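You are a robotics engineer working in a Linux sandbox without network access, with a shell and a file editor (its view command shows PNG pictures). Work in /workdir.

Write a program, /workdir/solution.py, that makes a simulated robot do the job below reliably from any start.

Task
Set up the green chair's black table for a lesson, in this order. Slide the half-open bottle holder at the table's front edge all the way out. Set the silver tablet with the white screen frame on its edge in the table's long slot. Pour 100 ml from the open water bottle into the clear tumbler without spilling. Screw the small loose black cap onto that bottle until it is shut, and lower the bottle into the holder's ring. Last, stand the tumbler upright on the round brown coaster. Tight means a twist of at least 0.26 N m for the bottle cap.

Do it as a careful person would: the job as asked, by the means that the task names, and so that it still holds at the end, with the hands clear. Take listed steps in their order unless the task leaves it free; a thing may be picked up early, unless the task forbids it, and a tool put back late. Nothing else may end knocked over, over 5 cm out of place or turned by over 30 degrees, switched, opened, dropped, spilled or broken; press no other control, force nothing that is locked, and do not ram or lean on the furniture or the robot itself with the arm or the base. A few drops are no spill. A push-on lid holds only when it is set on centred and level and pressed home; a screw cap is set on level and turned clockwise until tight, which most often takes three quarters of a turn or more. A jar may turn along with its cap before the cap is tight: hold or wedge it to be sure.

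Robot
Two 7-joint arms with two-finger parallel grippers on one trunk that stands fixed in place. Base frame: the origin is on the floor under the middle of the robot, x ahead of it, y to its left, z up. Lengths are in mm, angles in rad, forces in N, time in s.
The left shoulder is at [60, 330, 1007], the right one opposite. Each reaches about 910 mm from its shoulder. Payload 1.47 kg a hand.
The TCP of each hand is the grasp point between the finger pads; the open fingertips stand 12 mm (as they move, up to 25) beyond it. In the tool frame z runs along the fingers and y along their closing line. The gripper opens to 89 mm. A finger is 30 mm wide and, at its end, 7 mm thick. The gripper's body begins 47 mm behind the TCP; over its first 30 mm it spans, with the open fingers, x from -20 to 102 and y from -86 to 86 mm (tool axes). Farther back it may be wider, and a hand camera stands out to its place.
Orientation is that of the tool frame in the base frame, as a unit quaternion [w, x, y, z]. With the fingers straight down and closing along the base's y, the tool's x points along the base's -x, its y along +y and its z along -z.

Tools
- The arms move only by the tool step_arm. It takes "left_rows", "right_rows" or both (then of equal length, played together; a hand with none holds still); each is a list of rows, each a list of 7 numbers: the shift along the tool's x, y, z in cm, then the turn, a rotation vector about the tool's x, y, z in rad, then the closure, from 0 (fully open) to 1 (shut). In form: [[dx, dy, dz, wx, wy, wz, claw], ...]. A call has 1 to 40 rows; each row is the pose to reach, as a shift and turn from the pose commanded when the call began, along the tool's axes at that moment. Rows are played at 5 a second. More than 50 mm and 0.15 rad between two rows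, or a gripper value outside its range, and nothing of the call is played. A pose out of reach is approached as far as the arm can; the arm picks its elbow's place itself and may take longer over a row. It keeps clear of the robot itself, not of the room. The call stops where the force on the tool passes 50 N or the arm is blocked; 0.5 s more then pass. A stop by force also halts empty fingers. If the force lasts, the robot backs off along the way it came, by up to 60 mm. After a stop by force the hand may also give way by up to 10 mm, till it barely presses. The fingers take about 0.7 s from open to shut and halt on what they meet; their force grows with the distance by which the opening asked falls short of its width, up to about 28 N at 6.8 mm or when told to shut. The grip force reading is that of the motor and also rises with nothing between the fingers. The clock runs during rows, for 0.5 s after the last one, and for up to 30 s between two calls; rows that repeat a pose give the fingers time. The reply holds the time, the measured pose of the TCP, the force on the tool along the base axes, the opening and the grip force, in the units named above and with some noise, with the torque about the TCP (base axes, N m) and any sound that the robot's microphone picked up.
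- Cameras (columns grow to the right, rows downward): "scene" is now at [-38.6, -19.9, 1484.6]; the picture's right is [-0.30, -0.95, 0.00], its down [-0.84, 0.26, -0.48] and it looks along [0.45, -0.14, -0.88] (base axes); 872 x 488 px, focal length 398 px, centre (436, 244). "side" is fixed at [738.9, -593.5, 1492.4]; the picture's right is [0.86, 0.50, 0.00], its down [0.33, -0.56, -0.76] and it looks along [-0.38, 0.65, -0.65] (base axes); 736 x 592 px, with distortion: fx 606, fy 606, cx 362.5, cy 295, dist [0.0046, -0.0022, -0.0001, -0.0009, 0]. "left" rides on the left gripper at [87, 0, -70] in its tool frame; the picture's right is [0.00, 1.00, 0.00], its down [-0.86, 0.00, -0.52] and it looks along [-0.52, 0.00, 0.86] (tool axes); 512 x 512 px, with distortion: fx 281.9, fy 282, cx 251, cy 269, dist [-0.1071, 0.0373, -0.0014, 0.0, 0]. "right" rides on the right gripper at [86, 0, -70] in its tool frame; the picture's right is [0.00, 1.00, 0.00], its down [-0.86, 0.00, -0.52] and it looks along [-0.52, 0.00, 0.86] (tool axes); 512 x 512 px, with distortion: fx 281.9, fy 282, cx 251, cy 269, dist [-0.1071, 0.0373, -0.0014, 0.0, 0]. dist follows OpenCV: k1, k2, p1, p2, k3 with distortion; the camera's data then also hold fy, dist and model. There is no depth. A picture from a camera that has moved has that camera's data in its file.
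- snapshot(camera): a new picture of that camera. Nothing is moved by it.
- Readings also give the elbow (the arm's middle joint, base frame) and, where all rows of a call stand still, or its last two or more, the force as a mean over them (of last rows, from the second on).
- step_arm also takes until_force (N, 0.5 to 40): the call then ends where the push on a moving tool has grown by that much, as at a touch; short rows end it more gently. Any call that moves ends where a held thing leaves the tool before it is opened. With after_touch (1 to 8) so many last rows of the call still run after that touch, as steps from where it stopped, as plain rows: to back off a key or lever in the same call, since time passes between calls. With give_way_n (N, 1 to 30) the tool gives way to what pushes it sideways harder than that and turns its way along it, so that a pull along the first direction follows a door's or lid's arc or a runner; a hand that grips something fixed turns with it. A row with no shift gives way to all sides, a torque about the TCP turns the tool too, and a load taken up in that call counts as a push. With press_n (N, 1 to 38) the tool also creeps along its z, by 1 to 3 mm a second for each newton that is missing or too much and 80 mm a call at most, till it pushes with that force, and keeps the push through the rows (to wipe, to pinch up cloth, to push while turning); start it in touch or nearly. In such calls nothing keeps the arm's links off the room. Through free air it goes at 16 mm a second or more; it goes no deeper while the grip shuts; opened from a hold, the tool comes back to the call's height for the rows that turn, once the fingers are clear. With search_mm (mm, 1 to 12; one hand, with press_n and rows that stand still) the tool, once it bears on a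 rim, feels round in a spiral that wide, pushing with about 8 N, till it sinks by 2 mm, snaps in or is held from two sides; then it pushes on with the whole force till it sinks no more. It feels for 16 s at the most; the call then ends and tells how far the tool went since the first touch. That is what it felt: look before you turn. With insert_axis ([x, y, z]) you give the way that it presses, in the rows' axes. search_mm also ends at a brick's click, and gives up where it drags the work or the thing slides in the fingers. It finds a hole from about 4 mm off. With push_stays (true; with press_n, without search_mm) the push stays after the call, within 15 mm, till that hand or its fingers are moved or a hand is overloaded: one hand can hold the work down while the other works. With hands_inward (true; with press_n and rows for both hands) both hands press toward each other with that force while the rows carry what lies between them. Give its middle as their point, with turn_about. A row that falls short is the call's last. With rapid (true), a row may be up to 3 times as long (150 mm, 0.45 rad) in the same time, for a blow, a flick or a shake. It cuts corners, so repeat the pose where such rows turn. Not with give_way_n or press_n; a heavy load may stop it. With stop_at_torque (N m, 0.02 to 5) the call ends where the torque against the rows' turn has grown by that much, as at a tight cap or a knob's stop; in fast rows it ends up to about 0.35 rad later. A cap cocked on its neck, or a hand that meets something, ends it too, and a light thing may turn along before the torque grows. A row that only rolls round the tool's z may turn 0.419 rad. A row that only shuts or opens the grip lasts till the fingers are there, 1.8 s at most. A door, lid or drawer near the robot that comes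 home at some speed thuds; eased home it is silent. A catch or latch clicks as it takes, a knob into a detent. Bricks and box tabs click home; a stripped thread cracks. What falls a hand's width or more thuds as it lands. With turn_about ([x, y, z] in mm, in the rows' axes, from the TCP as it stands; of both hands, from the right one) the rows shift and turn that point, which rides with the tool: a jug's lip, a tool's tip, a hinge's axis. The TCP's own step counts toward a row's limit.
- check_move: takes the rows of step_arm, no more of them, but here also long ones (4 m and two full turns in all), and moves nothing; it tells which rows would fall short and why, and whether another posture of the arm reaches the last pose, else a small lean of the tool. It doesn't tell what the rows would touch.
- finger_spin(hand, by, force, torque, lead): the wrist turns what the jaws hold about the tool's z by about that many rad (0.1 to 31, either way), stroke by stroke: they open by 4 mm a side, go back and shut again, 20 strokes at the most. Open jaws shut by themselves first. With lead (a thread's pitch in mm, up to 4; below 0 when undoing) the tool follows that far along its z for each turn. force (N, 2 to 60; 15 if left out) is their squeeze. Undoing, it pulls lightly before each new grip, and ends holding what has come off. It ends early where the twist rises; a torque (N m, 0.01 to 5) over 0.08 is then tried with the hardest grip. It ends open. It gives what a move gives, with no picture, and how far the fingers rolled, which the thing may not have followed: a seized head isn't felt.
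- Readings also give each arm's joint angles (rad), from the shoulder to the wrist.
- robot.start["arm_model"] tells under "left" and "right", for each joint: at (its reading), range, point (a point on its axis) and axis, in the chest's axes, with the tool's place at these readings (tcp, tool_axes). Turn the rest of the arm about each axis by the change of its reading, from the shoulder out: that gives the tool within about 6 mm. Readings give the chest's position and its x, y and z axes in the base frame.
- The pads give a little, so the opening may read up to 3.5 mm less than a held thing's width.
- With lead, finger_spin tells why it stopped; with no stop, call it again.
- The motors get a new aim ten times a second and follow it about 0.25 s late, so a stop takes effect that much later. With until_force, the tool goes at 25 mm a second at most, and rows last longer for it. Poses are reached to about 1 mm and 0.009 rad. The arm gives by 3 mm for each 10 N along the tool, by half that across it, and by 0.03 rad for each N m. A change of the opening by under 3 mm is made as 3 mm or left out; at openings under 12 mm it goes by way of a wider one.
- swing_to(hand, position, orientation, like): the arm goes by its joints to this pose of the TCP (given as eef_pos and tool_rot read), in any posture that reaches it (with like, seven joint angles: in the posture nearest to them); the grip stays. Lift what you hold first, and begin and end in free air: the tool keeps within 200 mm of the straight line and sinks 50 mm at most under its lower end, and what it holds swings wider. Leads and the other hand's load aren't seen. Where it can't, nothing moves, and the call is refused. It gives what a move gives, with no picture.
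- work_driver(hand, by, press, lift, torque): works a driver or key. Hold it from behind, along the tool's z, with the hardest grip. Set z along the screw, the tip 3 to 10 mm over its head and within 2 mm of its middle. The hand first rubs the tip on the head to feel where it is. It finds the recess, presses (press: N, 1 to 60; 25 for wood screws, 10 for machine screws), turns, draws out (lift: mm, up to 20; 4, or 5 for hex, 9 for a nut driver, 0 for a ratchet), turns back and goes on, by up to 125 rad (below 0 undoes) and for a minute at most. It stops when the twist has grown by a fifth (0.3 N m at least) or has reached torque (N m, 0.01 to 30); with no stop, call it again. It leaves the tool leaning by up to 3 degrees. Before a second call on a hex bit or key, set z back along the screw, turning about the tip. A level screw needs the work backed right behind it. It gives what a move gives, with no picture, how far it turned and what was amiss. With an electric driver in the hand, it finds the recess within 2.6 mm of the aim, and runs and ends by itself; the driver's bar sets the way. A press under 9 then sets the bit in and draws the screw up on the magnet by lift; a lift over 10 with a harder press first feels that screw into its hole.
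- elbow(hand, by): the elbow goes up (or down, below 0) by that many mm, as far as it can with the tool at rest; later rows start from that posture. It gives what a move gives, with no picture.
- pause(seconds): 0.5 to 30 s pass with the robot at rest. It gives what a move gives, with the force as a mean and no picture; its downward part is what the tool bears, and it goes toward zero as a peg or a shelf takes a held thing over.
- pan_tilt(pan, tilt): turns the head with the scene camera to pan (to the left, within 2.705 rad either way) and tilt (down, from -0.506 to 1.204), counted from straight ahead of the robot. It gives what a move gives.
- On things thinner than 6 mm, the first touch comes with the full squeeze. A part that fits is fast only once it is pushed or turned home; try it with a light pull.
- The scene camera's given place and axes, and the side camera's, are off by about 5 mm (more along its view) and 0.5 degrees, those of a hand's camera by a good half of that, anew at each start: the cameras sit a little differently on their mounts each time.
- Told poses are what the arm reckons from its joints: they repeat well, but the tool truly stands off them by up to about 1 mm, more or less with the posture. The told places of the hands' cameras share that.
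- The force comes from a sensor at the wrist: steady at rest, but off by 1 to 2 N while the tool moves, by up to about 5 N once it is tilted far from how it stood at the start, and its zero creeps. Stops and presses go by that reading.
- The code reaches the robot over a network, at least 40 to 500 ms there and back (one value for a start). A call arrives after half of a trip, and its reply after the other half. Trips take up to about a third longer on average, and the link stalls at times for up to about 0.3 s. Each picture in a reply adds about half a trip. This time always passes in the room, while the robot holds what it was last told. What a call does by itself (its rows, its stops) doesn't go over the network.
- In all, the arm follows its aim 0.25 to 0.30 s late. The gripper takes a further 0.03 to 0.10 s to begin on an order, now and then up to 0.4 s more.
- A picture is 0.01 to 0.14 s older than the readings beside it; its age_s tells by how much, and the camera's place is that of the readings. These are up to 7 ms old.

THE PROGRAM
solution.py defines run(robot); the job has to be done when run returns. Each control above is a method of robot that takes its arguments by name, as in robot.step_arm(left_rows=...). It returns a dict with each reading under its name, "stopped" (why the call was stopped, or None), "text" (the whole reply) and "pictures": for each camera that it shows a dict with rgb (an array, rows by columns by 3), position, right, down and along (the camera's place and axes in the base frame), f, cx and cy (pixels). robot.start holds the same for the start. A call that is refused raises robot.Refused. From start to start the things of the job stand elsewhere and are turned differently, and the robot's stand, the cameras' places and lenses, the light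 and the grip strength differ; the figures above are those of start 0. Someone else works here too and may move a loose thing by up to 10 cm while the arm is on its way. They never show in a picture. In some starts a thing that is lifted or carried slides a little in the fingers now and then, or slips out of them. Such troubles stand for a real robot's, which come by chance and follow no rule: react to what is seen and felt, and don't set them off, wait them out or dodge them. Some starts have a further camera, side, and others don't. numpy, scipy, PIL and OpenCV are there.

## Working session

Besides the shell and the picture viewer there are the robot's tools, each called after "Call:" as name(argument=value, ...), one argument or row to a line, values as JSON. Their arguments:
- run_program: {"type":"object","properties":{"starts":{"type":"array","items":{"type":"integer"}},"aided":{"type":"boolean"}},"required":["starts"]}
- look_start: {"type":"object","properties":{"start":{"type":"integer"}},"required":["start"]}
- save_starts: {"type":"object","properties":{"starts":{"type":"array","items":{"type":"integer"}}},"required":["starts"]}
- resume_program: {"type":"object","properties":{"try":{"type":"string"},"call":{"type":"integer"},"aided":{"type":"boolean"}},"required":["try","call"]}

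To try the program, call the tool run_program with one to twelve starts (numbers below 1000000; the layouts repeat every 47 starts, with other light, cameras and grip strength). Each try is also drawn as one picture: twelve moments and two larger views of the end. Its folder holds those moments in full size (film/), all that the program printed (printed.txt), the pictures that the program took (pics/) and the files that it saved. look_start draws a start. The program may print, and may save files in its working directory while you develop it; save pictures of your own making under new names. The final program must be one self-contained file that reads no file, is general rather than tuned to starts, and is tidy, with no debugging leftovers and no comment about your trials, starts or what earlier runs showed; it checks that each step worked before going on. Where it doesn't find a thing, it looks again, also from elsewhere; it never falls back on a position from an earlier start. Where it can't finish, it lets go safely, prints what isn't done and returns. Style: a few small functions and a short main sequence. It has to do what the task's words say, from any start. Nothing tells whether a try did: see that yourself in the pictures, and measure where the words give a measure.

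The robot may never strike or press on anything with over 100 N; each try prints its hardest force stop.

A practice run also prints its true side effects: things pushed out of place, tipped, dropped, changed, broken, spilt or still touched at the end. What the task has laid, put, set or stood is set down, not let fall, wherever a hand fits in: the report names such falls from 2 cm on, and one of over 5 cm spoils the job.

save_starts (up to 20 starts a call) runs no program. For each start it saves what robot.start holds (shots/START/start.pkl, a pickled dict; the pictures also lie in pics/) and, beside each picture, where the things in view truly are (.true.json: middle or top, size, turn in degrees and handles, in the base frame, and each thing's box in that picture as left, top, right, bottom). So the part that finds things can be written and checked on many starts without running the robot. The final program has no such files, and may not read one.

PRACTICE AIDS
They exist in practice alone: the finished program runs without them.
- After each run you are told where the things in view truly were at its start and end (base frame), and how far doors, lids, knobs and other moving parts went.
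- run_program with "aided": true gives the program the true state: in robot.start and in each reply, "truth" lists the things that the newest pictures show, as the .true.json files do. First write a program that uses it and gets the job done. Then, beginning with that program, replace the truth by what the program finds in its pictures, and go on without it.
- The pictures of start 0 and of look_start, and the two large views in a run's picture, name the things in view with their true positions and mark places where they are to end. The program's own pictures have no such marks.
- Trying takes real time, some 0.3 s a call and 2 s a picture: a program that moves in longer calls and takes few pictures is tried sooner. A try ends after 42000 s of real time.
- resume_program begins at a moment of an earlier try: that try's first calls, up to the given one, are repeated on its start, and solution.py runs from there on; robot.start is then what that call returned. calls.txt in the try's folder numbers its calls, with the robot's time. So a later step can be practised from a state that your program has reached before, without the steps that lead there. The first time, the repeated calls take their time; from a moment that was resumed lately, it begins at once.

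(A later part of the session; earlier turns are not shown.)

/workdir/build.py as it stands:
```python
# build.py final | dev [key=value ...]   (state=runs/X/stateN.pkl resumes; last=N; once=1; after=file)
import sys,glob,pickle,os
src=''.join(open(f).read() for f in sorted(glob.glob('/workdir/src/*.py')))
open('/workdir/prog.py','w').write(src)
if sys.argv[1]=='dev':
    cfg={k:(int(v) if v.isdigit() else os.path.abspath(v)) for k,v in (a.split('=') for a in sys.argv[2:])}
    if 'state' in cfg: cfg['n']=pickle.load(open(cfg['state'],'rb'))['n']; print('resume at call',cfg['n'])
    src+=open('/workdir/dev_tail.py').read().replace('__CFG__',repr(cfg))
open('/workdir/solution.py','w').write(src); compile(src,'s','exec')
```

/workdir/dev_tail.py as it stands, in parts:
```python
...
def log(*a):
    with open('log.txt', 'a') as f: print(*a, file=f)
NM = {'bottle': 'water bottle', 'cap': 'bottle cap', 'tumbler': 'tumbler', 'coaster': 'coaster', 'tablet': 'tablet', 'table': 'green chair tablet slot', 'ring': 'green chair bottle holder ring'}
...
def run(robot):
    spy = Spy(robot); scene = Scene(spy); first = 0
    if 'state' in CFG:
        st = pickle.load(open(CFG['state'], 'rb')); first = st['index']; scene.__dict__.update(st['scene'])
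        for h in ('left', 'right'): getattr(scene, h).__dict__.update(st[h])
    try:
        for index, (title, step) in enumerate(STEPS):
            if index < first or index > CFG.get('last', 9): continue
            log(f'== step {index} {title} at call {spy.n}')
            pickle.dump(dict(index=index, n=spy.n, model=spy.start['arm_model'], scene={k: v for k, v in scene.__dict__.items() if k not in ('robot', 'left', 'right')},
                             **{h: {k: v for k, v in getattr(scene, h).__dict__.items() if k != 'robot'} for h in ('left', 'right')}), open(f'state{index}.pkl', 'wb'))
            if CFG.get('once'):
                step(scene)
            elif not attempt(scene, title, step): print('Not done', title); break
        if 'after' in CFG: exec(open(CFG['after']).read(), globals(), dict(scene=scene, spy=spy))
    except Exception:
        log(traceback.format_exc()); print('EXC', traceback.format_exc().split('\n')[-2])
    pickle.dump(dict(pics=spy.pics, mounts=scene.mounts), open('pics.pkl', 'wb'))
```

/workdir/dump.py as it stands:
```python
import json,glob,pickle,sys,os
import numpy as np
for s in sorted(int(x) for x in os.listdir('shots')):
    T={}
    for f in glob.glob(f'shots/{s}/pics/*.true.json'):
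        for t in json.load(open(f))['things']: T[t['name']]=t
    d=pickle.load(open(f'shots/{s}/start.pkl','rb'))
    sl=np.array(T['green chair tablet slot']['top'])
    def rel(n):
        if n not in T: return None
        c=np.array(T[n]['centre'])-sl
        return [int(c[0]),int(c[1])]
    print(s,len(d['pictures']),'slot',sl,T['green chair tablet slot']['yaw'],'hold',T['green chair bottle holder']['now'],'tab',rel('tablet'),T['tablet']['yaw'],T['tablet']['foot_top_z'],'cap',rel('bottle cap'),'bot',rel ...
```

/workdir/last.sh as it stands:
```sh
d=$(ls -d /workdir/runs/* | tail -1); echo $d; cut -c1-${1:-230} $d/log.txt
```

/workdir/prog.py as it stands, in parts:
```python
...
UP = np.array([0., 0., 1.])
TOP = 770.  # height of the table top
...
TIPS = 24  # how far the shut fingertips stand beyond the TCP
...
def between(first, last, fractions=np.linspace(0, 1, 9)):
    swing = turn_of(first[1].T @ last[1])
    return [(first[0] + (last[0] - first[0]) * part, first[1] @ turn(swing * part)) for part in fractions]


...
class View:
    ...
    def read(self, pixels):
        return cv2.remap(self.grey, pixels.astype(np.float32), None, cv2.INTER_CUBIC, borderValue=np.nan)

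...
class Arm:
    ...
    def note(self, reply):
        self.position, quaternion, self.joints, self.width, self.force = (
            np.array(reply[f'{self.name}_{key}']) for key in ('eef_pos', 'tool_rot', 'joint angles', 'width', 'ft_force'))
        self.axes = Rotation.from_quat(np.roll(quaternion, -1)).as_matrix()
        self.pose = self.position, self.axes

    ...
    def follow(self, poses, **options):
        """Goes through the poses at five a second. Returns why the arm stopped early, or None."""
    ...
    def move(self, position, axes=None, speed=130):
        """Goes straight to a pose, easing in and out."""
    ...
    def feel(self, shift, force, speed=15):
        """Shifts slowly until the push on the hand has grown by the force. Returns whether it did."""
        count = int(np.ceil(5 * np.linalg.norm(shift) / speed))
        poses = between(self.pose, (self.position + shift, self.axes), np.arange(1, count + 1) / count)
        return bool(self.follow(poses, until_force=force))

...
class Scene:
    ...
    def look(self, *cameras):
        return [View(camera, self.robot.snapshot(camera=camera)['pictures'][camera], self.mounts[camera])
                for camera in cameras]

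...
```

```bash
cd /workdir && cat runs/006_start0/solution.py | head -70; cut -c1-200 runs/006_start0/printed.txt | tail -22; sed -n 1,40p runs/008_start0/solution.py;  cut -c1-200 runs/008_start0/log.txt | head -12; cut -c1-200 runs/007_start0/printed.txt | head
```

```text
import sys; sys.path.insert(0,'/workdir')
from lib0 import *
def run(robot):
    b=Bot(robot); T={t['name']:t for t in robot.start['truth']}
    def tr(c='side'):
        b.snap(c); T.update(b.truth)
        print('  truth',[(n[-8:],T[n].get('centre',T[n].get('top')),T[n].get('yaw',T[n].get('now'))) for n in('tablet','green chair tablet slot','green chair bottle holder')])
    S=np.array(T['green chair tablet slot']['top']); S[2]=0
    ring=np.array(T['green chair bottle holder ring']['top'])
    h='left'
    b.move(h,[ring[0]-13,ring[1],1050],toolR(-160,90),claw=1); b.show(h)
    b.move(h,[ring[0]-13,ring[1],810]); b.show(h)
    b.move(h,[ring[0]-13,ring[1],768],until_force=8); b.show(h)
    b.rel(h,[-25,-.6,0],v=10); b.show(h)
    r=b.rel(h,[-40,-1,0],v=2.5,until_force=4); b.show(h,'pull'); tr()
    b.rel(h,[6,0,0]); b.show(h); b.rel(h,[0,0,50]); tr()
    b.move(h,S+[0,250,805]); b.rel(h,[0,0,-20],until_force=4); b.show(h)
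    b.path(h,[b.pose(h)]*8,press_n=20,push_stays=True); b.show(h); tr()
    h='right'
    tab=np.array(T['tablet']['centre'])
    b.move(h,[tab[0],tab[1]+20,1020],toolR(180,90),claw=1); b.show(h)
    b.move(h,[tab[0],tab[1]+20,815]); b.show(h)
    b.rel(h,[0,0,-30],until_force=4); b.show(h)
    r=b.path(h,[b.pose(h)]*4,press_n=8); b.show(h)
    for i in range(3):
        b.rel(h,[0,-20,0],v=4,press_n=8+3*i); b.show(h,'drag'); b.show('left'); tr()
    b.rel(h,[0,0,150]); tr()
 left t 8.2 [238.9, 162.8, 768.7] [0.0, -0.173, 0.985, -0.001] F [2.4, -0.5, -0.3] T [-0.04, 0.0, 0.02] w 0.0 18.6 q [1.04, -0.3, -0.38, 3.04, -0.28, 0.4, -1.86] el [56.0, 375.1, 1301.0] None
pull left t 11.8 [211.5, 162.3, 768.7] [-0.001, -0.173, 0.985, -0.001] F [1.9, -1.5, -0.3] T [0.0, 0.01, 0.03] w 0.0 18.8 q [1.05, -0.38, -0.32, 3.1, -0.29, 0.42, -1.78] el [44.1, 392.1, 1298.1] stopp
  truth [('tablet', [452.0, -171.0, 775.0], -180.0), ('let slot', [314.0, -85.0, 757.0], -89.0), ('e holder', [258.0, 163.0, 759.0], 102.0)]
 left t 13.3 [218.0, 162.2, 768.2] [-0.001, -0.173, 0.985, -0.001] F [-0.1, -0.2, -0.2] T [0.0, -0.03, 0.01] w 0.0 19.6 q [1.05, -0.36, -0.34, 3.08, -0.29, 0.41, -1.8] el [47.0, 387.1, 1298.9] None
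  truth [('tablet', [452.0, -171.0, 775.0], -180.0), ('let slot', [314.0, -85.0, 757.0], -89.0), ('e holder', [258.0, 163.0, 759.0], 102.0)]
 left t 18.4 [314.9, 164.4, 794.1] [-0.001, -0.173, 0.985, 0.0] F [0.2, -0.2, 0.2] T [0.03, 0.01, 0.01] w 0.0 18.9 q [1.04, -0.21, -0.51, 2.83, -0.21, 0.51, -2.07] el [73.7, 358.0, 1303.0] stopped in 
 left t 20.9 [315.7, 163.1, 794.0] [0.0, -0.175, 0.985, -0.002] F [-6.5, 0.5, 18.4] T [0.12, 0.11, 0.13] w 0.0 22.1 q [1.04, -0.21, -0.51, 2.83, -0.2, 0.5, -2.07] el [74.1, 356.0, 1303.0] None
  truth [('tablet', [455.0, -172.0, 775.0], -179.0), ('let slot', [317.0, -87.0, 757.0], -88.0), ('e holder', [259.0, 160.0, 759.0], 102.0)]
 right t 23.7 [455.2, -152.4, 1019.9] [-0.002, -0.001, 1.0, -0.001] F [-0.2, -0.2, -0.6] T [0.03, -0.02, 0.0] w 0.0 23.1 q [1.08, -0.18, -0.61, 2.05, -0.11, 1.25, -2.63] el [82.1, -353.0, 1303.2] None
 right t 26.0 [456.6, -152.1, 815.7] [-0.002, -0.002, 1.0, 0.0] F [0.0, 0.1, 0.4] T [-0.02, 0.0, 0.01] w 0.0 22.6 q [1.01, 0.17, -0.58, 2.36, 0.15, 0.65, -2.84] el [133.0, -267.9, 1289.0] None
 right t 27.7 [455.7, -151.5, 803.0] [-0.002, -0.002, 1.0, 0.0] F [-0.1, 0.2, 0.4] T [-0.05, 0.01, 0.0] w 0.0 22.0 q [1.06, 0.21, -0.62, 2.36, 0.21, 0.62, -2.88] el [137.3, -256.2, 1284.9] stopped in 
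 right t 29.4 [456.9, -151.2, 803.1] [-0.002, -0.002, 1.0, 0.0] F [-3.3, -1.4, 9.0] T [-0.13, 0.06, 0.03] w 0.0 22.5 q [1.05, 0.21, -0.62, 2.36, 0.22, 0.62, -2.88] el [137.9, -256.0, 1285.1] None
drag right t 31.2 [458.1, -170.0, 803.2] [-0.001, -0.001, 1.0, 0.003] F [0.5, 0.2, 9.5] T [-0.07, 0.13, -0.02] w 0.0 22.5 q [1.02, 0.19, -0.63, 2.39, 0.2, 0.61, -2.91] el [137.0, -264.1, 1287.1] None
 left t 31.2 [317.6, 162.3, 793.9] [0.001, -0.175, 0.984, -0.003] F [-4.1, 0.8, 19.2] T [0.06, 0.1, 0.17] w 0.0 19.3 q [1.04, -0.2, -0.51, 2.82, -0.2, 0.5, -2.08] el [74.9, 354.9, 1302.7] None
  truth [('tablet', [460.0, -190.0, 775.0], -179.0), ('let slot', [320.0, -88.0, 757.0], -88.0), ('e holder', [261.0, 159.0, 759.0], 102.0)]
drag right t 33.6 [458.6, -187.1, 803.1] [0.001, 0.0, 1.0, 0.004] F [0.5, 4.7, 9.2] T [0.04, 0.13, -0.03] w 0.0 22.4 q [1.0, 0.17, -0.65, 2.41, 0.19, 0.6, -2.94] el [136.1, -271.2, 1288.9] None
 left t 33.6 [317.6, 162.1, 793.9] [0.001, -0.175, 0.984, -0.003] F [-5.3, 0.6, 21.4] T [0.05, 0.14, 0.21] w 0.0 19.0 q [1.04, -0.2, -0.51, 2.82, -0.2, 0.5, -2.08] el [74.9, 354.9, 1302.7] None
  truth [('tablet', [460.0, -208.0, 775.0], -180.0), ('let slot', [320.0, -89.0, 757.0], -88.0), ('e holder', [261.0, 159.0, 759.0], 102.0)]
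drag right t 35.9 [459.7, -209.9, 803.3] [0.001, 0.001, 1.0, 0.002] F [0.5, 0.1, 13.1] T [-0.03, 0.16, -0.05] w 0.0 22.1 q [0.96, 0.15, -0.66, 2.43, 0.17, 0.59, -2.98] el [135.0, -278.9, 1289.8] None
 left t 35.9 [317.7, 162.2, 793.8] [0.001, -0.175, 0.985, -0.003] F [-4.3, 0.5, 21.2] T [0.05, 0.15, 0.14] w 0.0 19.2 q [1.04, -0.2, -0.51, 2.82, -0.2, 0.5, -2.08] el [74.9, 354.9, 1302.7] None
  truth [('tablet', [461.0, -230.0, 775.0], 180.0), ('let slot', [320.0, -88.0, 757.0], -88.0), ('e holder', [261.0, 159.0, 759.0], 102.0)]
  truth [('tablet', [459.0, -231.0, 775.0], -180.0), ('let slot', [320.0, -88.0, 757.0], -88.0), ('e holder', [261.0, 159.0, 759.0], 102.0)]
import sys; sys.path.insert(0,'/workdir')
from lib0 import *
def run(robot):
    b=Bot(robot); T={}
    N=('tablet','green chair tablet slot')
    b.rel('right',[0,-13,0],v=4,press_n=8); b.rel('right',[0,0,150])
    b.rel('left',[0,0,250]); b.swing('left',[300,450,1150],toolR(180,90)); tr(b,T,N)
    h='right'; tab=np.array(T['tablet']['centre'])
    az=65; R=toolR(az,0,90); p=tab+[-15,-106.5+26,0]
    b.rel(h,[0,-100,50]); 
    q,e=b.kin[h].ik(p+[0,-70,100],R,[-.5,.5,0,1.8,1.5,1.2,-1],np.array([-.5,.5,0,1.8,1.5,1.2,-1]))
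    b.swing(h,p+[0,-70,100],R,q); b.show(h)
    b.move(h,p+[0,-70,0],claw=.5); b.show(h); b.snap(h)
    b.move(h,p,v=10,until_force=5); b.show(h); b.snap(h)
    b.grip(h,1); b.show(h); tr(b,T,N)
    if b.last['right_width']>13: return
    b.rel(h,[0,0,20],v=5); b.call('pause',seconds=1); b.show(h); tr(b,T,N)
    b.rel(h,[0,0,100],v=15); b.show(h); tr(b,T,N)
    b.move(h,None,rv([0,np.pi/2,0])@R,w=.08); b.call('pause',seconds=2); b.show(h); tr(b,T,N); b.snap(h)
    sl=T['green chair tablet slot']; yaw=np.radians(sl['yaw']+90); Z=rv([0,0,yaw])
    goal=np.array(sl['top'])+Z@[0,-120,69+15]
    b.move(h,goal+[0,0,30],Z@rv([0,np.pi/2,0])@R,v=15); b.show(h); tr(b,T,N); b.snap(h)
    b.move(h,goal+[0,0,-5],v=3,until_force=4); b.show(h); tr(b,T,N); b.snap(h)
  truth [('tablet', [459.0, -243.0, 775.0], 180.0, 90, [770.0, 780.0]), ('let slot', [320.0, -88.0, 757.0], -88.0)]
 r 49.6 [444.6, -393.8, 875.3] F [-0.3, -0.1, -0.3] T [0.05, -0.02, -0.03] w 0.0 23.1 q [-0.7, 0.5, -0.1, 2.3, 1.2, 1.7, -1.2] 
 r 51.2 [443.6, -393.6, 774.5] F [-0.1, -0.2, -0.1] T [0.01, -0.01, -0.01] w 44.0 0.0 q [-0.8, 0.8, -0.1, 2.1, 1.2, 1.7, -1.4] 
 r 55.4 [443.2, -322.7, 775.0] F [0.1, 0.0, -0.3] T [0.04, -0.02, 0.01] w 44.0 0.2 q [-0.7, 0.8, 0.0, 2.3, 1.3, 1.6, -1.5] 
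 r 57.6 [443.7, -322.8, 776.2] F [-0.5, -0.6, 4.0] T [0.24, 0.12, 0.02] w 7.6 28.0 q [-0.7, 0.8, 0.0, 2.3, 1.3, 1.6, -1.5] 
  truth [('tablet', [459.0, -243.0, 775.0], 180.0, 91, [769.0, 781.0]), ('let slot', [320.0, -88.0, 757.0], -88.0)]
 r 61.5 [443.3, -323.3, 794.6] F [-0.3, 0.0, -3.6] T [-0.23, 0.03, -0.04] w 7.3 27.6 q [-0.7, 0.7, 0.0, 2.3, 1.3, 1.6, -1.4] 
  truth [('tablet', [459.0, -243.0, 792.0], 180.0, 89, [785.0, 799.0]), ('let slot', [320.0, -88.0, 757.0], -88.0)]
 r 64.3 [442.7, -322.7, 895.0] F [-0.2, 0.2, -3.9] T [-0.19, 0.01, -0.03] w 7.3 28.1 q [-0.7, 0.3, 0.0, 2.5, 1.3, 1.6, -1.2] 
  truth [('tablet', [459.0, -243.0, 893.0], 180.0, 89, [886.0, 900.0]), ('let slot', [320.0, -88.0, 757.0], -88.0)]
 r 72.5 [443.0, -323.2, 894.6] F [0.2, 0.1, -3.7] T [-0.22, 0.01, 0.03] w 7.3 28.1 q [-0.5, 0.2, -0.0, 2.2, 0.9, 1.5, 0.6] 
  truth [('tablet', [443.0, -243.0, 875.0], 94.0, 86, [799.0, 950.0]), ('let slot', [320.0, -88.0, 757.0], -88.0)]
```

```bash
cd /workdir && mkdir -p exp && cat > exp/e1.py <<'EOF'
arm=scene.right
scene.left.claw=1.; arm.claw=1.
scene.places['tablet']=np.array([455.3,-225.9,1.1])
arm.move(np.array([455,-225.9+106.4+22,900.]))
arm.move(np.array([455,-225.9+106.4+22,TOP+TIPS+2.5]))
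for i in range(8):
    arm.move(arm.position+[0,-6,0],speed=20)
    v=scene.look('scene'); log(spy.T['tablet']['centre'], spy.T[NM['table']]['top'])
arm.move(arm.position+[0,10,100])
EOF
python - <<'EOF'
import pickle
st=pickle.load(open('/workdir/runs/022_start0/state2.pkl','rb')) if False else None
EOF
python build.py dev state=runs/022_start0/state2.pkl last=1 after=exp/e1.py 2>&1 | tail -3
```

```text
resume at call 34
```

Call:
resume_program(
  try="022_start0",
  call=52,
  aided=true,
)

```text
start 0: the program ran to its end; ended at 106 s after 1 calls; force stops 0; side effects: chair table is still touched; picture: runs/023_start0/film.png
truly, at the start (base frame, mm): green chair bottle holder middle [301.0, 164.0, 759.0], slid to 60.0 (shut 0.0, open 102.0); tablet middle [452.0, -170.0, 775.0], turned -180.0 degrees; green chair tablet slot top [315.0, -85.0, 757.0], turned -89.0 degrees; water bottle middle [489.0, 46.0, 857.0], turned -97.0 degrees; tumbler middle [605.0, 143.0, 816.0], turned 125.0 degrees; green chair bottle holder ring top [276.0, 164.0, 710.0], turned -89.0 degrees; coaster middle [653.0, -83.0, 773.0], turned -95.0 degrees; bottle cap middle [470.0, 150.0, 777.0], turned -90.0 degrees; green chair holder stirrup middle [294.0, 164.0, 724.0], turned to -37.1 degrees (shut -90.0, open 0.0)
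truly, at the end (base frame, mm): green chair bottle holder middle [259.0, 161.0, 759.0], slid to 102.0 (shut 0.0, open 102.0); tablet middle [457.0, -225.0, 775.0], turned -179.0 degrees; green chair tablet slot top [317.0, -87.0, 757.0], turned -88.0 degrees; water bottle middle [490.0, 45.0, 857.0], turned -97.0 degrees; tumbler middle [606.0, 143.0, 816.0], turned 125.0 degrees; green chair bottle holder ring top [235.0, 160.0, 710.0], turned -88.0 degrees; coaster middle [655.0, -83.0, 773.0], turned -94.0 degrees; green chair holder stirrup middle [235.0, 160.0, 718.0], turned to -0.0 degrees (shut -90.0, open 0.0); bottle cap middle [471.0, 149.0, 777.0], turned -90.0 degrees; green chair table middle [500.0, -22.0, 761.0], turned to -0.0 degrees (shut 0.0, open 268.0); green chair table bracket middle [598.0, 157.0, 741.0], turned to 0.4 degrees (shut 0.0, open -100.0); green chair seat middle [1031.0, -15.0, 558.0], turned to 0.0 degrees (shut 0.0, open 90.0); green chair swing arm middle [755.0, 118.0, 460.0], turned to -0.0 degrees (shut 0.0, open -75.0)
truly, parts that move: green chair bottle holder slides from 0 (shut) to 102 (open) mm: 60 at the start, 60 to 102 on the way, 102 at the end; green chair holder stirrup turns from -90 (shut) to 0 (open) degrees: -37.1 at the start, -37.1 to 0 on the way, -0 at the end; green chair table turns from 0 (shut) to 268 (open) degrees: -0 at the start, -0 to -0 on the way, -0 at the end; green chair table bracket turns from 0 (shut) to -100 (open) degrees: 0 at the start, 0 to 0.4 on the way, 0.4 at the end; green chair seat turns from 0 (shut) to 90 (open) degrees: 0 at the start, 0 to 0 on the way, 0 at the end; green chair swing arm turns from 0 (shut) to -75 (open) degrees: -0 at the start, -0 to -0 on the way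, -0 at the end
EXC <run_path>.Failure: the right arm fell short
```

```bash
cd /workdir && sh last.sh 150
```

```text
/workdir/runs/023_start0
#35 106s <module>/move r [767.0, -168.9, 779.8] F [0.0, 0.6, -0.4] w 0.0 q [ 0.2  1.4  0.1  0.4 -0.1  1.4  0.2]   
Traceback (most recent call last):
  File "solution.py", line 990, in run
    if 'after' in CFG: exec(open(CFG['after']).read(), globals(), dict(scene=scene, spy=spy))
                       ~~~~^^^^^^^^^^^^^^^^^^^^^^^^^^^^^^^^^^^^^^^^^^^^^^^^^^^^^^^^^^^^^^^^^^
  File "<string>", line 4, in <module>
  File "solution.py", line 340, in move
    require(np.linalg.norm(position - self.position) < 8, f'the {self.name} arm fell short')
    ~~~~~~~^^^^^^^^^^^^^^^^^^^^^^^^^^^^^^^^^^^^^^^^^^^^^^^^^^^^^^^^^^^^^^^^^^^^^^^^^^^^^^^^^
  File "solution.py", line 33, in require
    raise Failure(complaint)
<run_path>.Failure: the right arm fell short

PRINT EXC <run_path>.Failure: the right arm fell short
```

```bash
cd /workdir && python - <<'EOF'
s=open('dev_tail.py').read()
s=s.replace("for h in ('left', 'right'): getattr(scene, h).__dict__.update(st[h])\n","for h in ('left', 'right'): getattr(scene, h).__dict__.update(st[h]); getattr(scene, h).note(spy.start)\n")
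open('dev_tail.py','w').write(s)
s=open('build.py').read()
s=s.replace("if 'state' in cfg: cfg['n']=","if 'state' in cfg and 'n' not in cfg: cfg['n']=")
open('build.py','w').write(s)
EOF
python build.py dev state=runs/022_start0/state2.pkl n=52 last=1 after=exp/e1.py 2>&1 | tail -3
```

```text
(no output)
```

Call:
resume_program(
  try="022_start0",
  call=52,
  aided=true,
)

```text
start 0: the program ran to its end; ended at 123 s after 19 calls; force stops 0; side effects: chair table is still touched; picture: runs/024_start0/film.png
truly, at the start (base frame, mm): green chair bottle holder middle [301.0, 164.0, 759.0], slid to 60.0 (shut 0.0, open 102.0); tablet middle [452.0, -170.0, 775.0], turned -180.0 degrees; green chair tablet slot top [315.0, -85.0, 757.0], turned -89.0 degrees; water bottle middle [489.0, 46.0, 857.0], turned -97.0 degrees; tumbler middle [605.0, 143.0, 816.0], turned 125.0 degrees; green chair bottle holder ring top [276.0, 164.0, 710.0], turned -89.0 degrees; coaster middle [653.0, -83.0, 773.0], turned -95.0 degrees; bottle cap middle [470.0, 150.0, 777.0], turned -90.0 degrees; green chair holder stirrup middle [294.0, 164.0, 724.0], turned to -37.1 degrees (shut -90.0, open 0.0)
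truly, at the end (base frame, mm): green chair bottle holder middle [259.0, 161.0, 759.0], slid to 102.0 (shut 0.0, open 102.0); tablet middle [456.0, -260.0, 775.0], turned -179.0 degrees; green chair tablet slot top [317.0, -87.0, 757.0], turned -88.0 degrees; water bottle middle [490.0, 45.0, 857.0], turned -97.0 degrees; tumbler middle [606.0, 143.0, 816.0], turned 125.0 degrees; green chair bottle holder ring top [235.0, 160.0, 710.0], turned -88.0 degrees; coaster middle [655.0, -83.0, 773.0], turned -94.0 degrees; green chair holder stirrup middle [235.0, 160.0, 718.0], turned to -0.0 degrees (shut -90.0, open 0.0); bottle cap middle [471.0, 149.0, 777.0], turned -90.0 degrees; silver tablet power button middle [523.0, -181.0, 776.0], slid to -0.0 (shut 0.0, open 0.0); green chair table middle [500.0, -22.0, 761.0], turned to -0.0 degrees (shut 0.0, open 268.0); silver tablet volume down button middle [524.0, -293.0, 776.0], slid to -0.0 (shut 0.0, open 0.0)
truly, parts that move: green chair bottle holder slides from 0 (shut) to 102 (open) mm: 60 at the start, 60 to 102 on the way, 102 at the end; green chair holder stirrup turns from -90 (shut) to 0 (open) degrees: -37.1 at the start, -37.1 to -0 on the way, -0 at the end; silver tablet volume down button slides from 0 (shut) to 0 (open) mm: -0 at the start, -0 to -0 on the way, -0 at the end; silver tablet volume up button slides from 0 (shut) to 0 (open) mm: -0 at the start, -0 to -0 on the way, -0 at the end; green chair table turns from 0 (shut) to 268 (open) degrees: -0 at the start, -0 to -0 on the way, -0 at the end; silver tablet power button slides from 0 (shut) to 0 (open) mm: -0 at the start, -0 to -0 on the way, -0 at the end
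```

```bash
cd /workdir && sh last.sh 110
```

```text
/workdir/runs/024_start0
#53 103s <module>/move r [454.5, -96.6, 900.2] F [0.1, -0.1, -0.1] w 0.0 q [ 0.3  0.   0.3  2.2 -0.   0.9  0.5
#54 105s <module>/move r [454.3, -98.2, 795.8] F [0.1, 0.3, 0.1] w 0.0 q [ 0.3  0.3  0.3  2.3 -0.1  0.6  0.6] 
#55 107s <module>/move r [454.9, -103.3, 796.3] F [0.1, 0.1, 0.3] w 0.0 q [ 0.3  0.2  0.3  2.3 -0.1  0.6  0.6]
[457.0, -225.0, 775.0] [317.0, -87.0, 757.0]
#57 109s <module>/move r [454.7, -109.4, 796.3] F [-0.1, 0.3, 0.2] w 0.0 q [ 0.3  0.2  0.2  2.3 -0.1  0.6  0.6
[457.0, -225.0, 775.0] [317.0, -87.0, 757.0]
#59 111s <module>/move r [455.5, -115.8, 796.1] F [-0.1, 1.8, 1.2] w 0.0 q [ 0.2  0.2  0.2  2.3 -0.1  0.6  0.5
[456.0, -229.0, 775.0] [317.0, -87.0, 757.0]
#61 112s <module>/move r [454.8, -121.3, 796.0] F [-0.1, 1.7, 1.2] w 0.0 q [ 0.2  0.2  0.2  2.3 -0.1  0.6  0.5
[456.0, -235.0, 775.0] [317.0, -87.0, 757.0]
#63 114s <module>/move r [454.9, -127.5, 796.4] F [-0.2, 1.7, 0.7] w 0.0 q [ 0.2  0.2  0.2  2.3 -0.1  0.6  0.5
[456.0, -241.0, 775.0] [317.0, -87.0, 757.0]
#65 116s <module>/move r [455.0, -133.4, 796.2] F [0.3, 0.7, 0.3] w 0.0 q [ 0.2  0.2  0.2  2.4 -0.1  0.6  0.5]
[456.0, -247.0, 775.0] [317.0, -87.0, 757.0]
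#67 118s <module>/move r [455.0, -138.9, 796.1] F [-0.1, 1.8, 1.3] w 0.0 q [ 0.2  0.2  0.2  2.4 -0.1  0.6  0.5
[456.0, -253.0, 775.0] [317.0, -87.0, 757.0]
#69 120s <module>/move r [455.0, -145.9, 795.8] F [-0.3, 1.2, 1.0] w 0.0 q [ 0.2  0.2  0.2  2.4 -0.1  0.6  0.5
[456.0, -260.0, 775.0] [317.0, -87.0, 757.0]
#71 123s <module>/move r [454.4, -135.2, 896.4] F [0.3, 0.3, -0.4] w 0.0 q [ 0.2 -0.   0.3  2.3  0.   0.9  0.4
```

```bash
cd /workdir
cat > exp/e1.py <<'EOF'
arm=scene.right
scene.left.claw=1.; arm.claw=1.
scene.left.follow([scene.left.pose]*4,press_n=20,push_stays=True)
def drag(p,n,d):
    arm.move(np.array([p[0],p[1],TOP+TIPS+25])); arm.feel(-25*UP,3)
    arm.follow([arm.pose]*6,press_n=n)
    arm.follow(between(arm.pose,(arm.position+d,arm.axes),np.linspace(0,1,5)),press_n=n)
    arm.move(arm.position+20*UP)
    v=scene.look('scene'); log(n,spy.T['tablet']['centre'], spy.T[NM['table']]['top'])
    return spy.T['tablet']['centre']
p=[457,-225]
p=drag(p,16,[0,-12,0])
p=drag(p,8,[0,-12,0])
p=drag(p,8,[0,12,0])
p=drag(p,16,[0,12,0])
p=drag(p,16,[-12,0,0])
p=drag(p,8,[-12,0,0])
EOF
python build.py dev state=runs/022_start0/state2.pkl n=52 last=1 after=exp/e1.py 2>&1 | tail -3; python dump.py | head -45
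```

```text
0 4 slot [315. -85. 757.] -89.0 hold 60.0 tab [137, -85] -180.0 [770.0, 780.0] cap [155, 235] bot [174, 131] tum [290, 228] coa [338, 2] []
1 4 slot [ 314. -135.  757.] -89.0 hold 60.0 tab [136, -85] -179.0 [770.0, 780.0] cap [156, 235] bot [165, 150] tum [335, 72] coa [325, -145] []
2 4 slot [ 415. -135.  757.] -89.0 hold 60.0 tab [137, -85] -180.0 [770.0, 780.0] cap [155, 235] bot [180, 137] tum [290, 180] coa [289, -84] []
3 4 slot [365. -85. 757.] -89.0 hold 60.0 tab [137, -85] -180.0 [770.0, 780.0] cap [155, 235] bot [185, 152] tum [306, 290] coa [319, -60] []
4 4 slot [ 365. -135.  757.] -89.0 hold 60.0 tab [137, -85] -180.0 [770.0, 780.0] cap [155, 235] bot [190, 157] tum [324, 116] coa [301, -119] []
5 4 slot [ 365. -135.  757.] -89.0 hold 60.0 tab [135, -85] -179.0 [769.0, 783.0] cap [155, 235] bot [169, 113] tum [280, 107] coa [248, -102] []
6 4 slot [414. -85. 757.] -89.0 hold 60.0 tab [136, -85] -179.0 [770.0, 780.0] cap [156, 235] bot [193, 122] tum [329, 132] coa [256, -98] []
7 4 slot [365. -85. 757.] -89.0 hold 60.0 tab [137, -85] -180.0 [770.0, 780.0] cap [155, 235] bot [180, 127] tum [267, 251] coa [276, -117] []
8 4 slot [ 364. -135.  757.] -89.0 hold 60.0 tab [138, -85] -179.0 [770.0, 780.0] cap [156, 235] bot [195, 125] tum [71, 210] coa [275, -100] []
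9 4 slot [415. -85. 757.] -89.0 hold 60.0 tab [137, -85] -180.0 [770.0, 780.0] cap [155, 235] bot [193, 151] tum [321, 136] coa [320, -157] []
10 4 slot [314. -85. 757.] -89.0 hold 60.0 tab [136, -85] -179.0 [770.0, 780.0] cap [156, 235] bot [166, 129] tum [326, 88] coa [260, -66] []
11 4 slot [ 315. -135.  757.] -89.0 hold 60.0 tab [137, -85] -180.0 [770.0, 780.0] cap [155, 235] bot [172, 128] tum [324, 287] coa [282, -73] []
12 4 slot [ 365. -135.  757.] -89.0 hold 60.0 tab [137, -85] -180.0 [770.0, 780.0] cap [155, 235] bot [221, 136] tum [327, 293] coa [325, -24] []
13 4 slot [314. -85. 757.] -89.0 hold 60.0 tab [136, -85] -179.0 [770.0, 780.0] cap [156, 235] bot [166, 134] tum [274, 80] coa [317, -134] []
14 4 slot [365. -85. 757.] -89.0 hold 60.0 tab [137, -85] -180.0 [770.0, 780.0] cap [155, 235] bot [164, 90] tum [280, 253] coa [279, 50] []
15 4 slot [364. -85. 757.] -89.0 hold 60.0 tab [136, -85] -179.0 [770.0, 780.0] cap [156, 235] bot [200, 99] tum [75, 148] coa [273, -157] []
16 4 slot [315. -35. 757.] -89.0 hold 60.0 tab [134, -84] -179.0 [769.0, 783.0] cap [155, 235] bot [170, 101] tum [267, 104] coa [245, -73] []
17 4 slot [ 364. -135.  757.] -89.0 hold 60.0 tab [136, -85] -179.0 [770.0, 780.0] cap [156, 235] bot [159, 129] tum [273, 153] coa [293, -59] []
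18 4 slot [364. -35. 757.] -89.0 hold 60.0 tab [137, -85] -180.0 [768.0, 784.0] cap [156, 235] bot [151, 145] tum [259, 262] coa [235, -15] []
19 4 slot [ 364. -135.  757.] -89.0 hold 60.0 tab [136, -85] -179.0 [770.0, 780.0] cap [156, 235] bot [167, 75] tum [322, 98] coa [328, -107] []
20 4 slot [365. -35. 757.] -89.0 hold 60.0 tab [134, -84] -179.0 [768.0, 784.0] cap [155, 235] bot [162, 71] tum [313, 87] coa [235, -68] []
21 4 slot [ 415. -135.  757.] -89.0 hold 60.0 tab [137, -85] -180.0 [770.0, 780.0] cap [155, 235] bot [190, 127] tum [305, 299] coa [276, 2] []
22 4 slot [ 365. -135.  757.] -89.0 hold 60.0 tab [137, -85] -180.0 [770.0, 780.0] cap [155, 235] bot [153, 75] tum [270, 269] coa [292, -130] []
23 4 slot [415. -85. 757.] -89.0 hold 60.0 tab [136, -85] -180.0 [768.0, 784.0] cap [155, 235] bot [210, 91] tum [310, 278] coa [253, -33] []
24 4 slot [465. -85. 757.] -89.0 hold 60.0 tab [137, -85] -180.0 [770.0, 780.0] cap None bot [173, 154] tum [306, 166] coa [272, -14] []
25 4 slot [364. -85. 757.] -89.0 hold 60.0 tab [137, -85] -179.0 [770.0, 780.0] cap [156, 235] bot [160, 124] tum [279, 78] coa [284, -136] []
26 4 slot [365. -35. 757.] -89.0 hold 60.0 tab [137, -85] -179.0 [770.0, 780.0] cap None bot [212, 157] tum [270, 284] coa [321, -134] []
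27 4 slot [364. -85. 757.] -89.0 hold 60.0 tab [136, -85] -179.0 [770.0, 780.0] cap [156, 235] bot [151, 139] tum [339, 93] coa [272, -69] []
28 4 slot [315. -85. 757.] -89.0 hold 60.0 tab [136, -85] -180.0 [769.0, 783.0] cap [155, 235] bot [161, 141] tum [328, 206] coa [252, -65] []
29 4 slot [365. -85. 757.] -89.0 hold 60.0 tab [137, -85] -180.0 [770.0, 780.0] cap None bot [146, 166] tum [320, 210] coa [302, 1] []
30 4 slot [365. -85. 757.] -89.0 hold 60.0 tab [137, -85] -180.0 [770.0, 780.0] cap [155, 235] bot [206, 150] tum [276, 281] coa [326, -42] []
31 4 slot [ 365. -135.  757.] -89.0 hold 60.0 tab [136, -85] -180.0 [768.0, 785.0] cap [155, 235] bot [192, 124] tum [326, 298] coa [228, -40] []
32 4 slot [ 365. -135.  757.] -89.0 hold 60.0 tab [137, -85] -180.0 [770.0, 780.0] cap [155, 235] bot [150, 117] tum [290, 179] coa [298, -91] []
33 4 slot [414. -85. 757.] -89.0 hold 60.0 tab [136, -85] -179.0 [770.0, 780.0] cap [156, 235] bot [174, 78] tum [293, 153] coa [326, -143] []
34 4 slot [365. -85. 757.] -89.0 hold 60.0 tab [137, -85] -180.0 [770.0, 780.0] cap [155, 235] bot [169, 133] tum [297, 215] coa [309, -85] []
35 4 slot [314. -85. 757.] -89.0 hold 60.0 tab [137, -85] -179.0 [770.0, 780.0] cap [156, 235] bot [149, 117] tum [265, 123] coa [296, -9] []
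36 4 slot [364. -85. 757.] -89.0 hold 60.0 tab [136, -85] -179.0 [770.0, 780.0] cap [156, 235] bot [159, 125] tum [294, 33] coa [320, -147] []
37 4 slot [ 365. -135.  757.] -89.0 hold 60.0 tab [137, -85] -180.0 [770.0, 780.0] cap [155, 235] bot [145, 98] tum [330, 290] coa [269, -86] []
38 4 slot [ 364. -135.  757.] -89.0 hold 60.0 tab [136, -85] -179.0 [770.0, 780.0] cap [156, 235] bot [146, 124] tum [330, 127] coa [285, -158] []
39 4 slot [414. -85. 757.] -89.0 hold 60.0 tab [136, -85] -179.0 [770.0, 780.0] cap [156, 235] bot [165, 90] tum [266, 147] coa [318, -1] []
```

Call:
resume_program(
  try="022_start0",
  call=52,
  aided=true,
)

```text
start 0: the program ran to its end; ended at 103 s after 1 calls; force stops 0; side effects: chair table is still touched; picture: runs/025_start0/film.png
truly, at the start (base frame, mm): green chair bottle holder middle [301.0, 164.0, 759.0], slid to 60.0 (shut 0.0, open 102.0); tablet middle [452.0, -170.0, 775.0], turned -180.0 degrees; green chair tablet slot top [315.0, -85.0, 757.0], turned -89.0 degrees; water bottle middle [489.0, 46.0, 857.0], turned -97.0 degrees; tumbler middle [605.0, 143.0, 816.0], turned 125.0 degrees; green chair bottle holder ring top [276.0, 164.0, 710.0], turned -89.0 degrees; coaster middle [653.0, -83.0, 773.0], turned -95.0 degrees; bottle cap middle [470.0, 150.0, 777.0], turned -90.0 degrees; green chair holder stirrup middle [294.0, 164.0, 724.0], turned to -37.1 degrees (shut -90.0, open 0.0)
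truly, at the end (base frame, mm): green chair bottle holder middle [259.0, 161.0, 759.0], slid to 102.0 (shut 0.0, open 102.0); tablet middle [457.0, -225.0, 775.0], turned -179.0 degrees; green chair tablet slot top [317.0, -87.0, 757.0], turned -88.0 degrees; water bottle middle [490.0, 45.0, 857.0], turned -97.0 degrees; tumbler middle [606.0, 143.0, 816.0], turned 125.0 degrees; green chair bottle holder ring top [235.0, 160.0, 710.0], turned -88.0 degrees; coaster middle [655.0, -83.0, 773.0], turned -94.0 degrees; green chair holder stirrup middle [235.0, 160.0, 718.0], turned to -0.0 degrees (shut -90.0, open 0.0); bottle cap middle [471.0, 149.0, 777.0], turned -90.0 degrees; green chair table middle [500.0, -22.0, 761.0], turned to -0.0 degrees (shut 0.0, open 268.0)
truly, parts that move: green chair bottle holder slides from 0 (shut) to 102 (open) mm: 60 at the start, 60 to 102 on the way, 102 at the end; green chair holder stirrup turns from -90 (shut) to 0 (open) degrees: -37.1 at the start, -37.1 to -0 on the way, -0 at the end; silver tablet volume down button slides from 0 (shut) to 0 (open) mm: -0 at the start, -0 to -0 on the way, -0 at the end; silver tablet volume up button slides from 0 (shut) to 0 (open) mm: -0 at the start, -0 to -0 on the way, -0 at the end; green chair table turns from 0 (shut) to 268 (open) degrees: -0 at the start, -0 to -0 on the way, -0 at the end
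EXC NameError: name 'arm' is not defined. Did you mean: 'Arm'?
```

```bash
cd /workdir && sh last.sh 80 | grep -v "move\|feel"
```

```text
/workdir/runs/025_start0
#53 103s run/<module> l [337.1, 184.3, 793.8] F [-5.6, 1.2, 20.2] w 0.0 q [ 0.  
Traceback (most recent call last):
  File "solution.py", line 990, in run
    if 'after' in CFG: exec(open(CFG['after']).read(), globals(), dict(scene=sce
                       ~~~~^^^^^^^^^^^^^^^^^^^^^^^^^^^^^^^^^^^^^^^^^^^^^^^^^^^^^
  File "<string>", line 12, in <module>
  File "<string>", line 5, in drag
NameError: name 'arm' is not defined. Did you mean: 'Arm'?

PRINT EXC NameError: name 'arm' is not defined. Did you mean: 'Arm'?
```

```bash
cd /workdir && sed -i "s/exec(open(CFG\['after'\]).read(), globals(), dict(scene=scene, spy=spy))/exec(open(CFG['after']).read(), dict(globals(), scene=scene, spy=spy))/" dev_tail.py && python build.py dev state=runs/022_start0/state2.pkl n=52 last=1 after=exp/e1.py
```

```text
(no output)
```

Call:
resume_program(
  try="022_start0",
  call=52,
  aided=true,
)

```text
start 0: the program ran to its end; ended at 112 s after 6 calls; force stops 0; side effects: chair table is still touched; picture: runs/026_start0/film.png
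truly, at the start (base frame, mm): green chair bottle holder middle [301.0, 164.0, 759.0], slid to 60.0 (shut 0.0, open 102.0); tablet middle [452.0, -170.0, 775.0], turned -180.0 degrees; green chair tablet slot top [315.0, -85.0, 757.0], turned -89.0 degrees; water bottle middle [489.0, 46.0, 857.0], turned -97.0 degrees; tumbler middle [605.0, 143.0, 816.0], turned 125.0 degrees; green chair bottle holder ring top [276.0, 164.0, 710.0], turned -89.0 degrees; coaster middle [653.0, -83.0, 773.0], turned -95.0 degrees; bottle cap middle [470.0, 150.0, 777.0], turned -90.0 degrees; green chair holder stirrup middle [294.0, 164.0, 724.0], turned to -37.1 degrees (shut -90.0, open 0.0)
truly, at the end (base frame, mm): green chair bottle holder middle [261.0, 159.0, 759.0], slid to 102.0 (shut 0.0, open 102.0); tablet middle [462.0, -225.0, 775.0], turned -178.0 degrees; green chair tablet slot top [321.0, -88.0, 757.0], turned -88.0 degrees; water bottle middle [493.0, 45.0, 857.0], turned -96.0 degrees; tumbler middle [608.0, 144.0, 816.0], turned 126.0 degrees; green chair bottle holder ring top [237.0, 158.0, 710.0], turned -88.0 degrees; coaster middle [659.0, -82.0, 773.0], turned -94.0 degrees; silver tablet volume down button middle [531.0, -256.0, 776.0], slid to -0.0 (shut 0.0, open 0.0); silver tablet volume up button middle [532.0, -278.0, 776.0], slid to -0.0 (shut 0.0, open 0.0); silver tablet power button middle [527.0, -144.0, 776.0], slid to -0.0 (shut 0.0, open 0.0); green chair holder stirrup middle [237.0, 158.0, 718.0], turned to -0.0 degrees (shut -90.0, open 0.0); bottle cap middle [473.0, 149.0, 777.0], turned -89.0 degrees; green chair table middle [503.0, -22.0, 761.0], turned to -0.0 degrees (shut 0.0, open 268.0)
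truly, parts that move: green chair bottle holder slides from 0 (shut) to 102 (open) mm: 60 at the start, 60 to 102 on the way, 102 at the end; green chair holder stirrup turns from -90 (shut) to 0 (open) degrees: -37.1 at the start, -37.1 to -0 on the way, -0 at the end; silver tablet volume down button slides from 0 (shut) to 0 (open) mm: -0 at the start, -0 to -0 on the way, -0 at the end; silver tablet volume up button slides from 0 (shut) to 0 (open) mm: -0 at the start, -0 to -0 on the way, -0 at the end; green chair table turns from 0 (shut) to 268 (open) degrees: -0 at the start, -0 to -0 on the way, -0 at the end; silver tablet power button slides from 0 (shut) to 0 (open) mm: -0 at the start, -0 to -0 on the way, -0 at the end
EXC <run_path>.Failure: the right arm fell short
```

```bash
cd /workdir && sh last.sh 80 | grep -v "move\|feel"
```

```text
/workdir/runs/026_start0
#53 103s run/<module> l [337.1, 184.3, 793.8] F [-5.6, 1.4, 20.2] w 0.0 q [ 0.  
#56 109s <module>/drag r [459.4, -224.4, 803.2] F [-2.2, -1.8, 16.2] w 0.0 q [ 0
#57 111s <module>/drag r [460.9, -230.0, 803.3] F [-1.3, 9.5, 15.6] w 0.0 q [0.1
Traceback (most recent call last):
  File "solution.py", line 990, in run
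    if 'after' in CFG: exec(open(CFG['after']).read(), dict(globals(), scene=sce
                       ~~~~^^^^^^^^^^^^^^^^^^^^^^^^^^^^^^^^^^^^^^^^^^^^^^^^^^^^^
  File "<string>", line 12, in <module>
  File "<string>", line 8, in drag
    require(np.linalg.norm(position - self.position) < 8, f'the {self.name} arm 
    ~~~~~~~^^^^^^^^^^^^^^^^^^^^^^^^^^^^^^^^^^^^^^^^^^^^^^^^^^^^^^^^^^^^^^^^^^^^^
  File "solution.py", line 33, in require
    raise Failure(complaint)
<run_path>.Failure: the right arm fell short

PRINT EXC <run_path>.Failure: the right arm fell short
```

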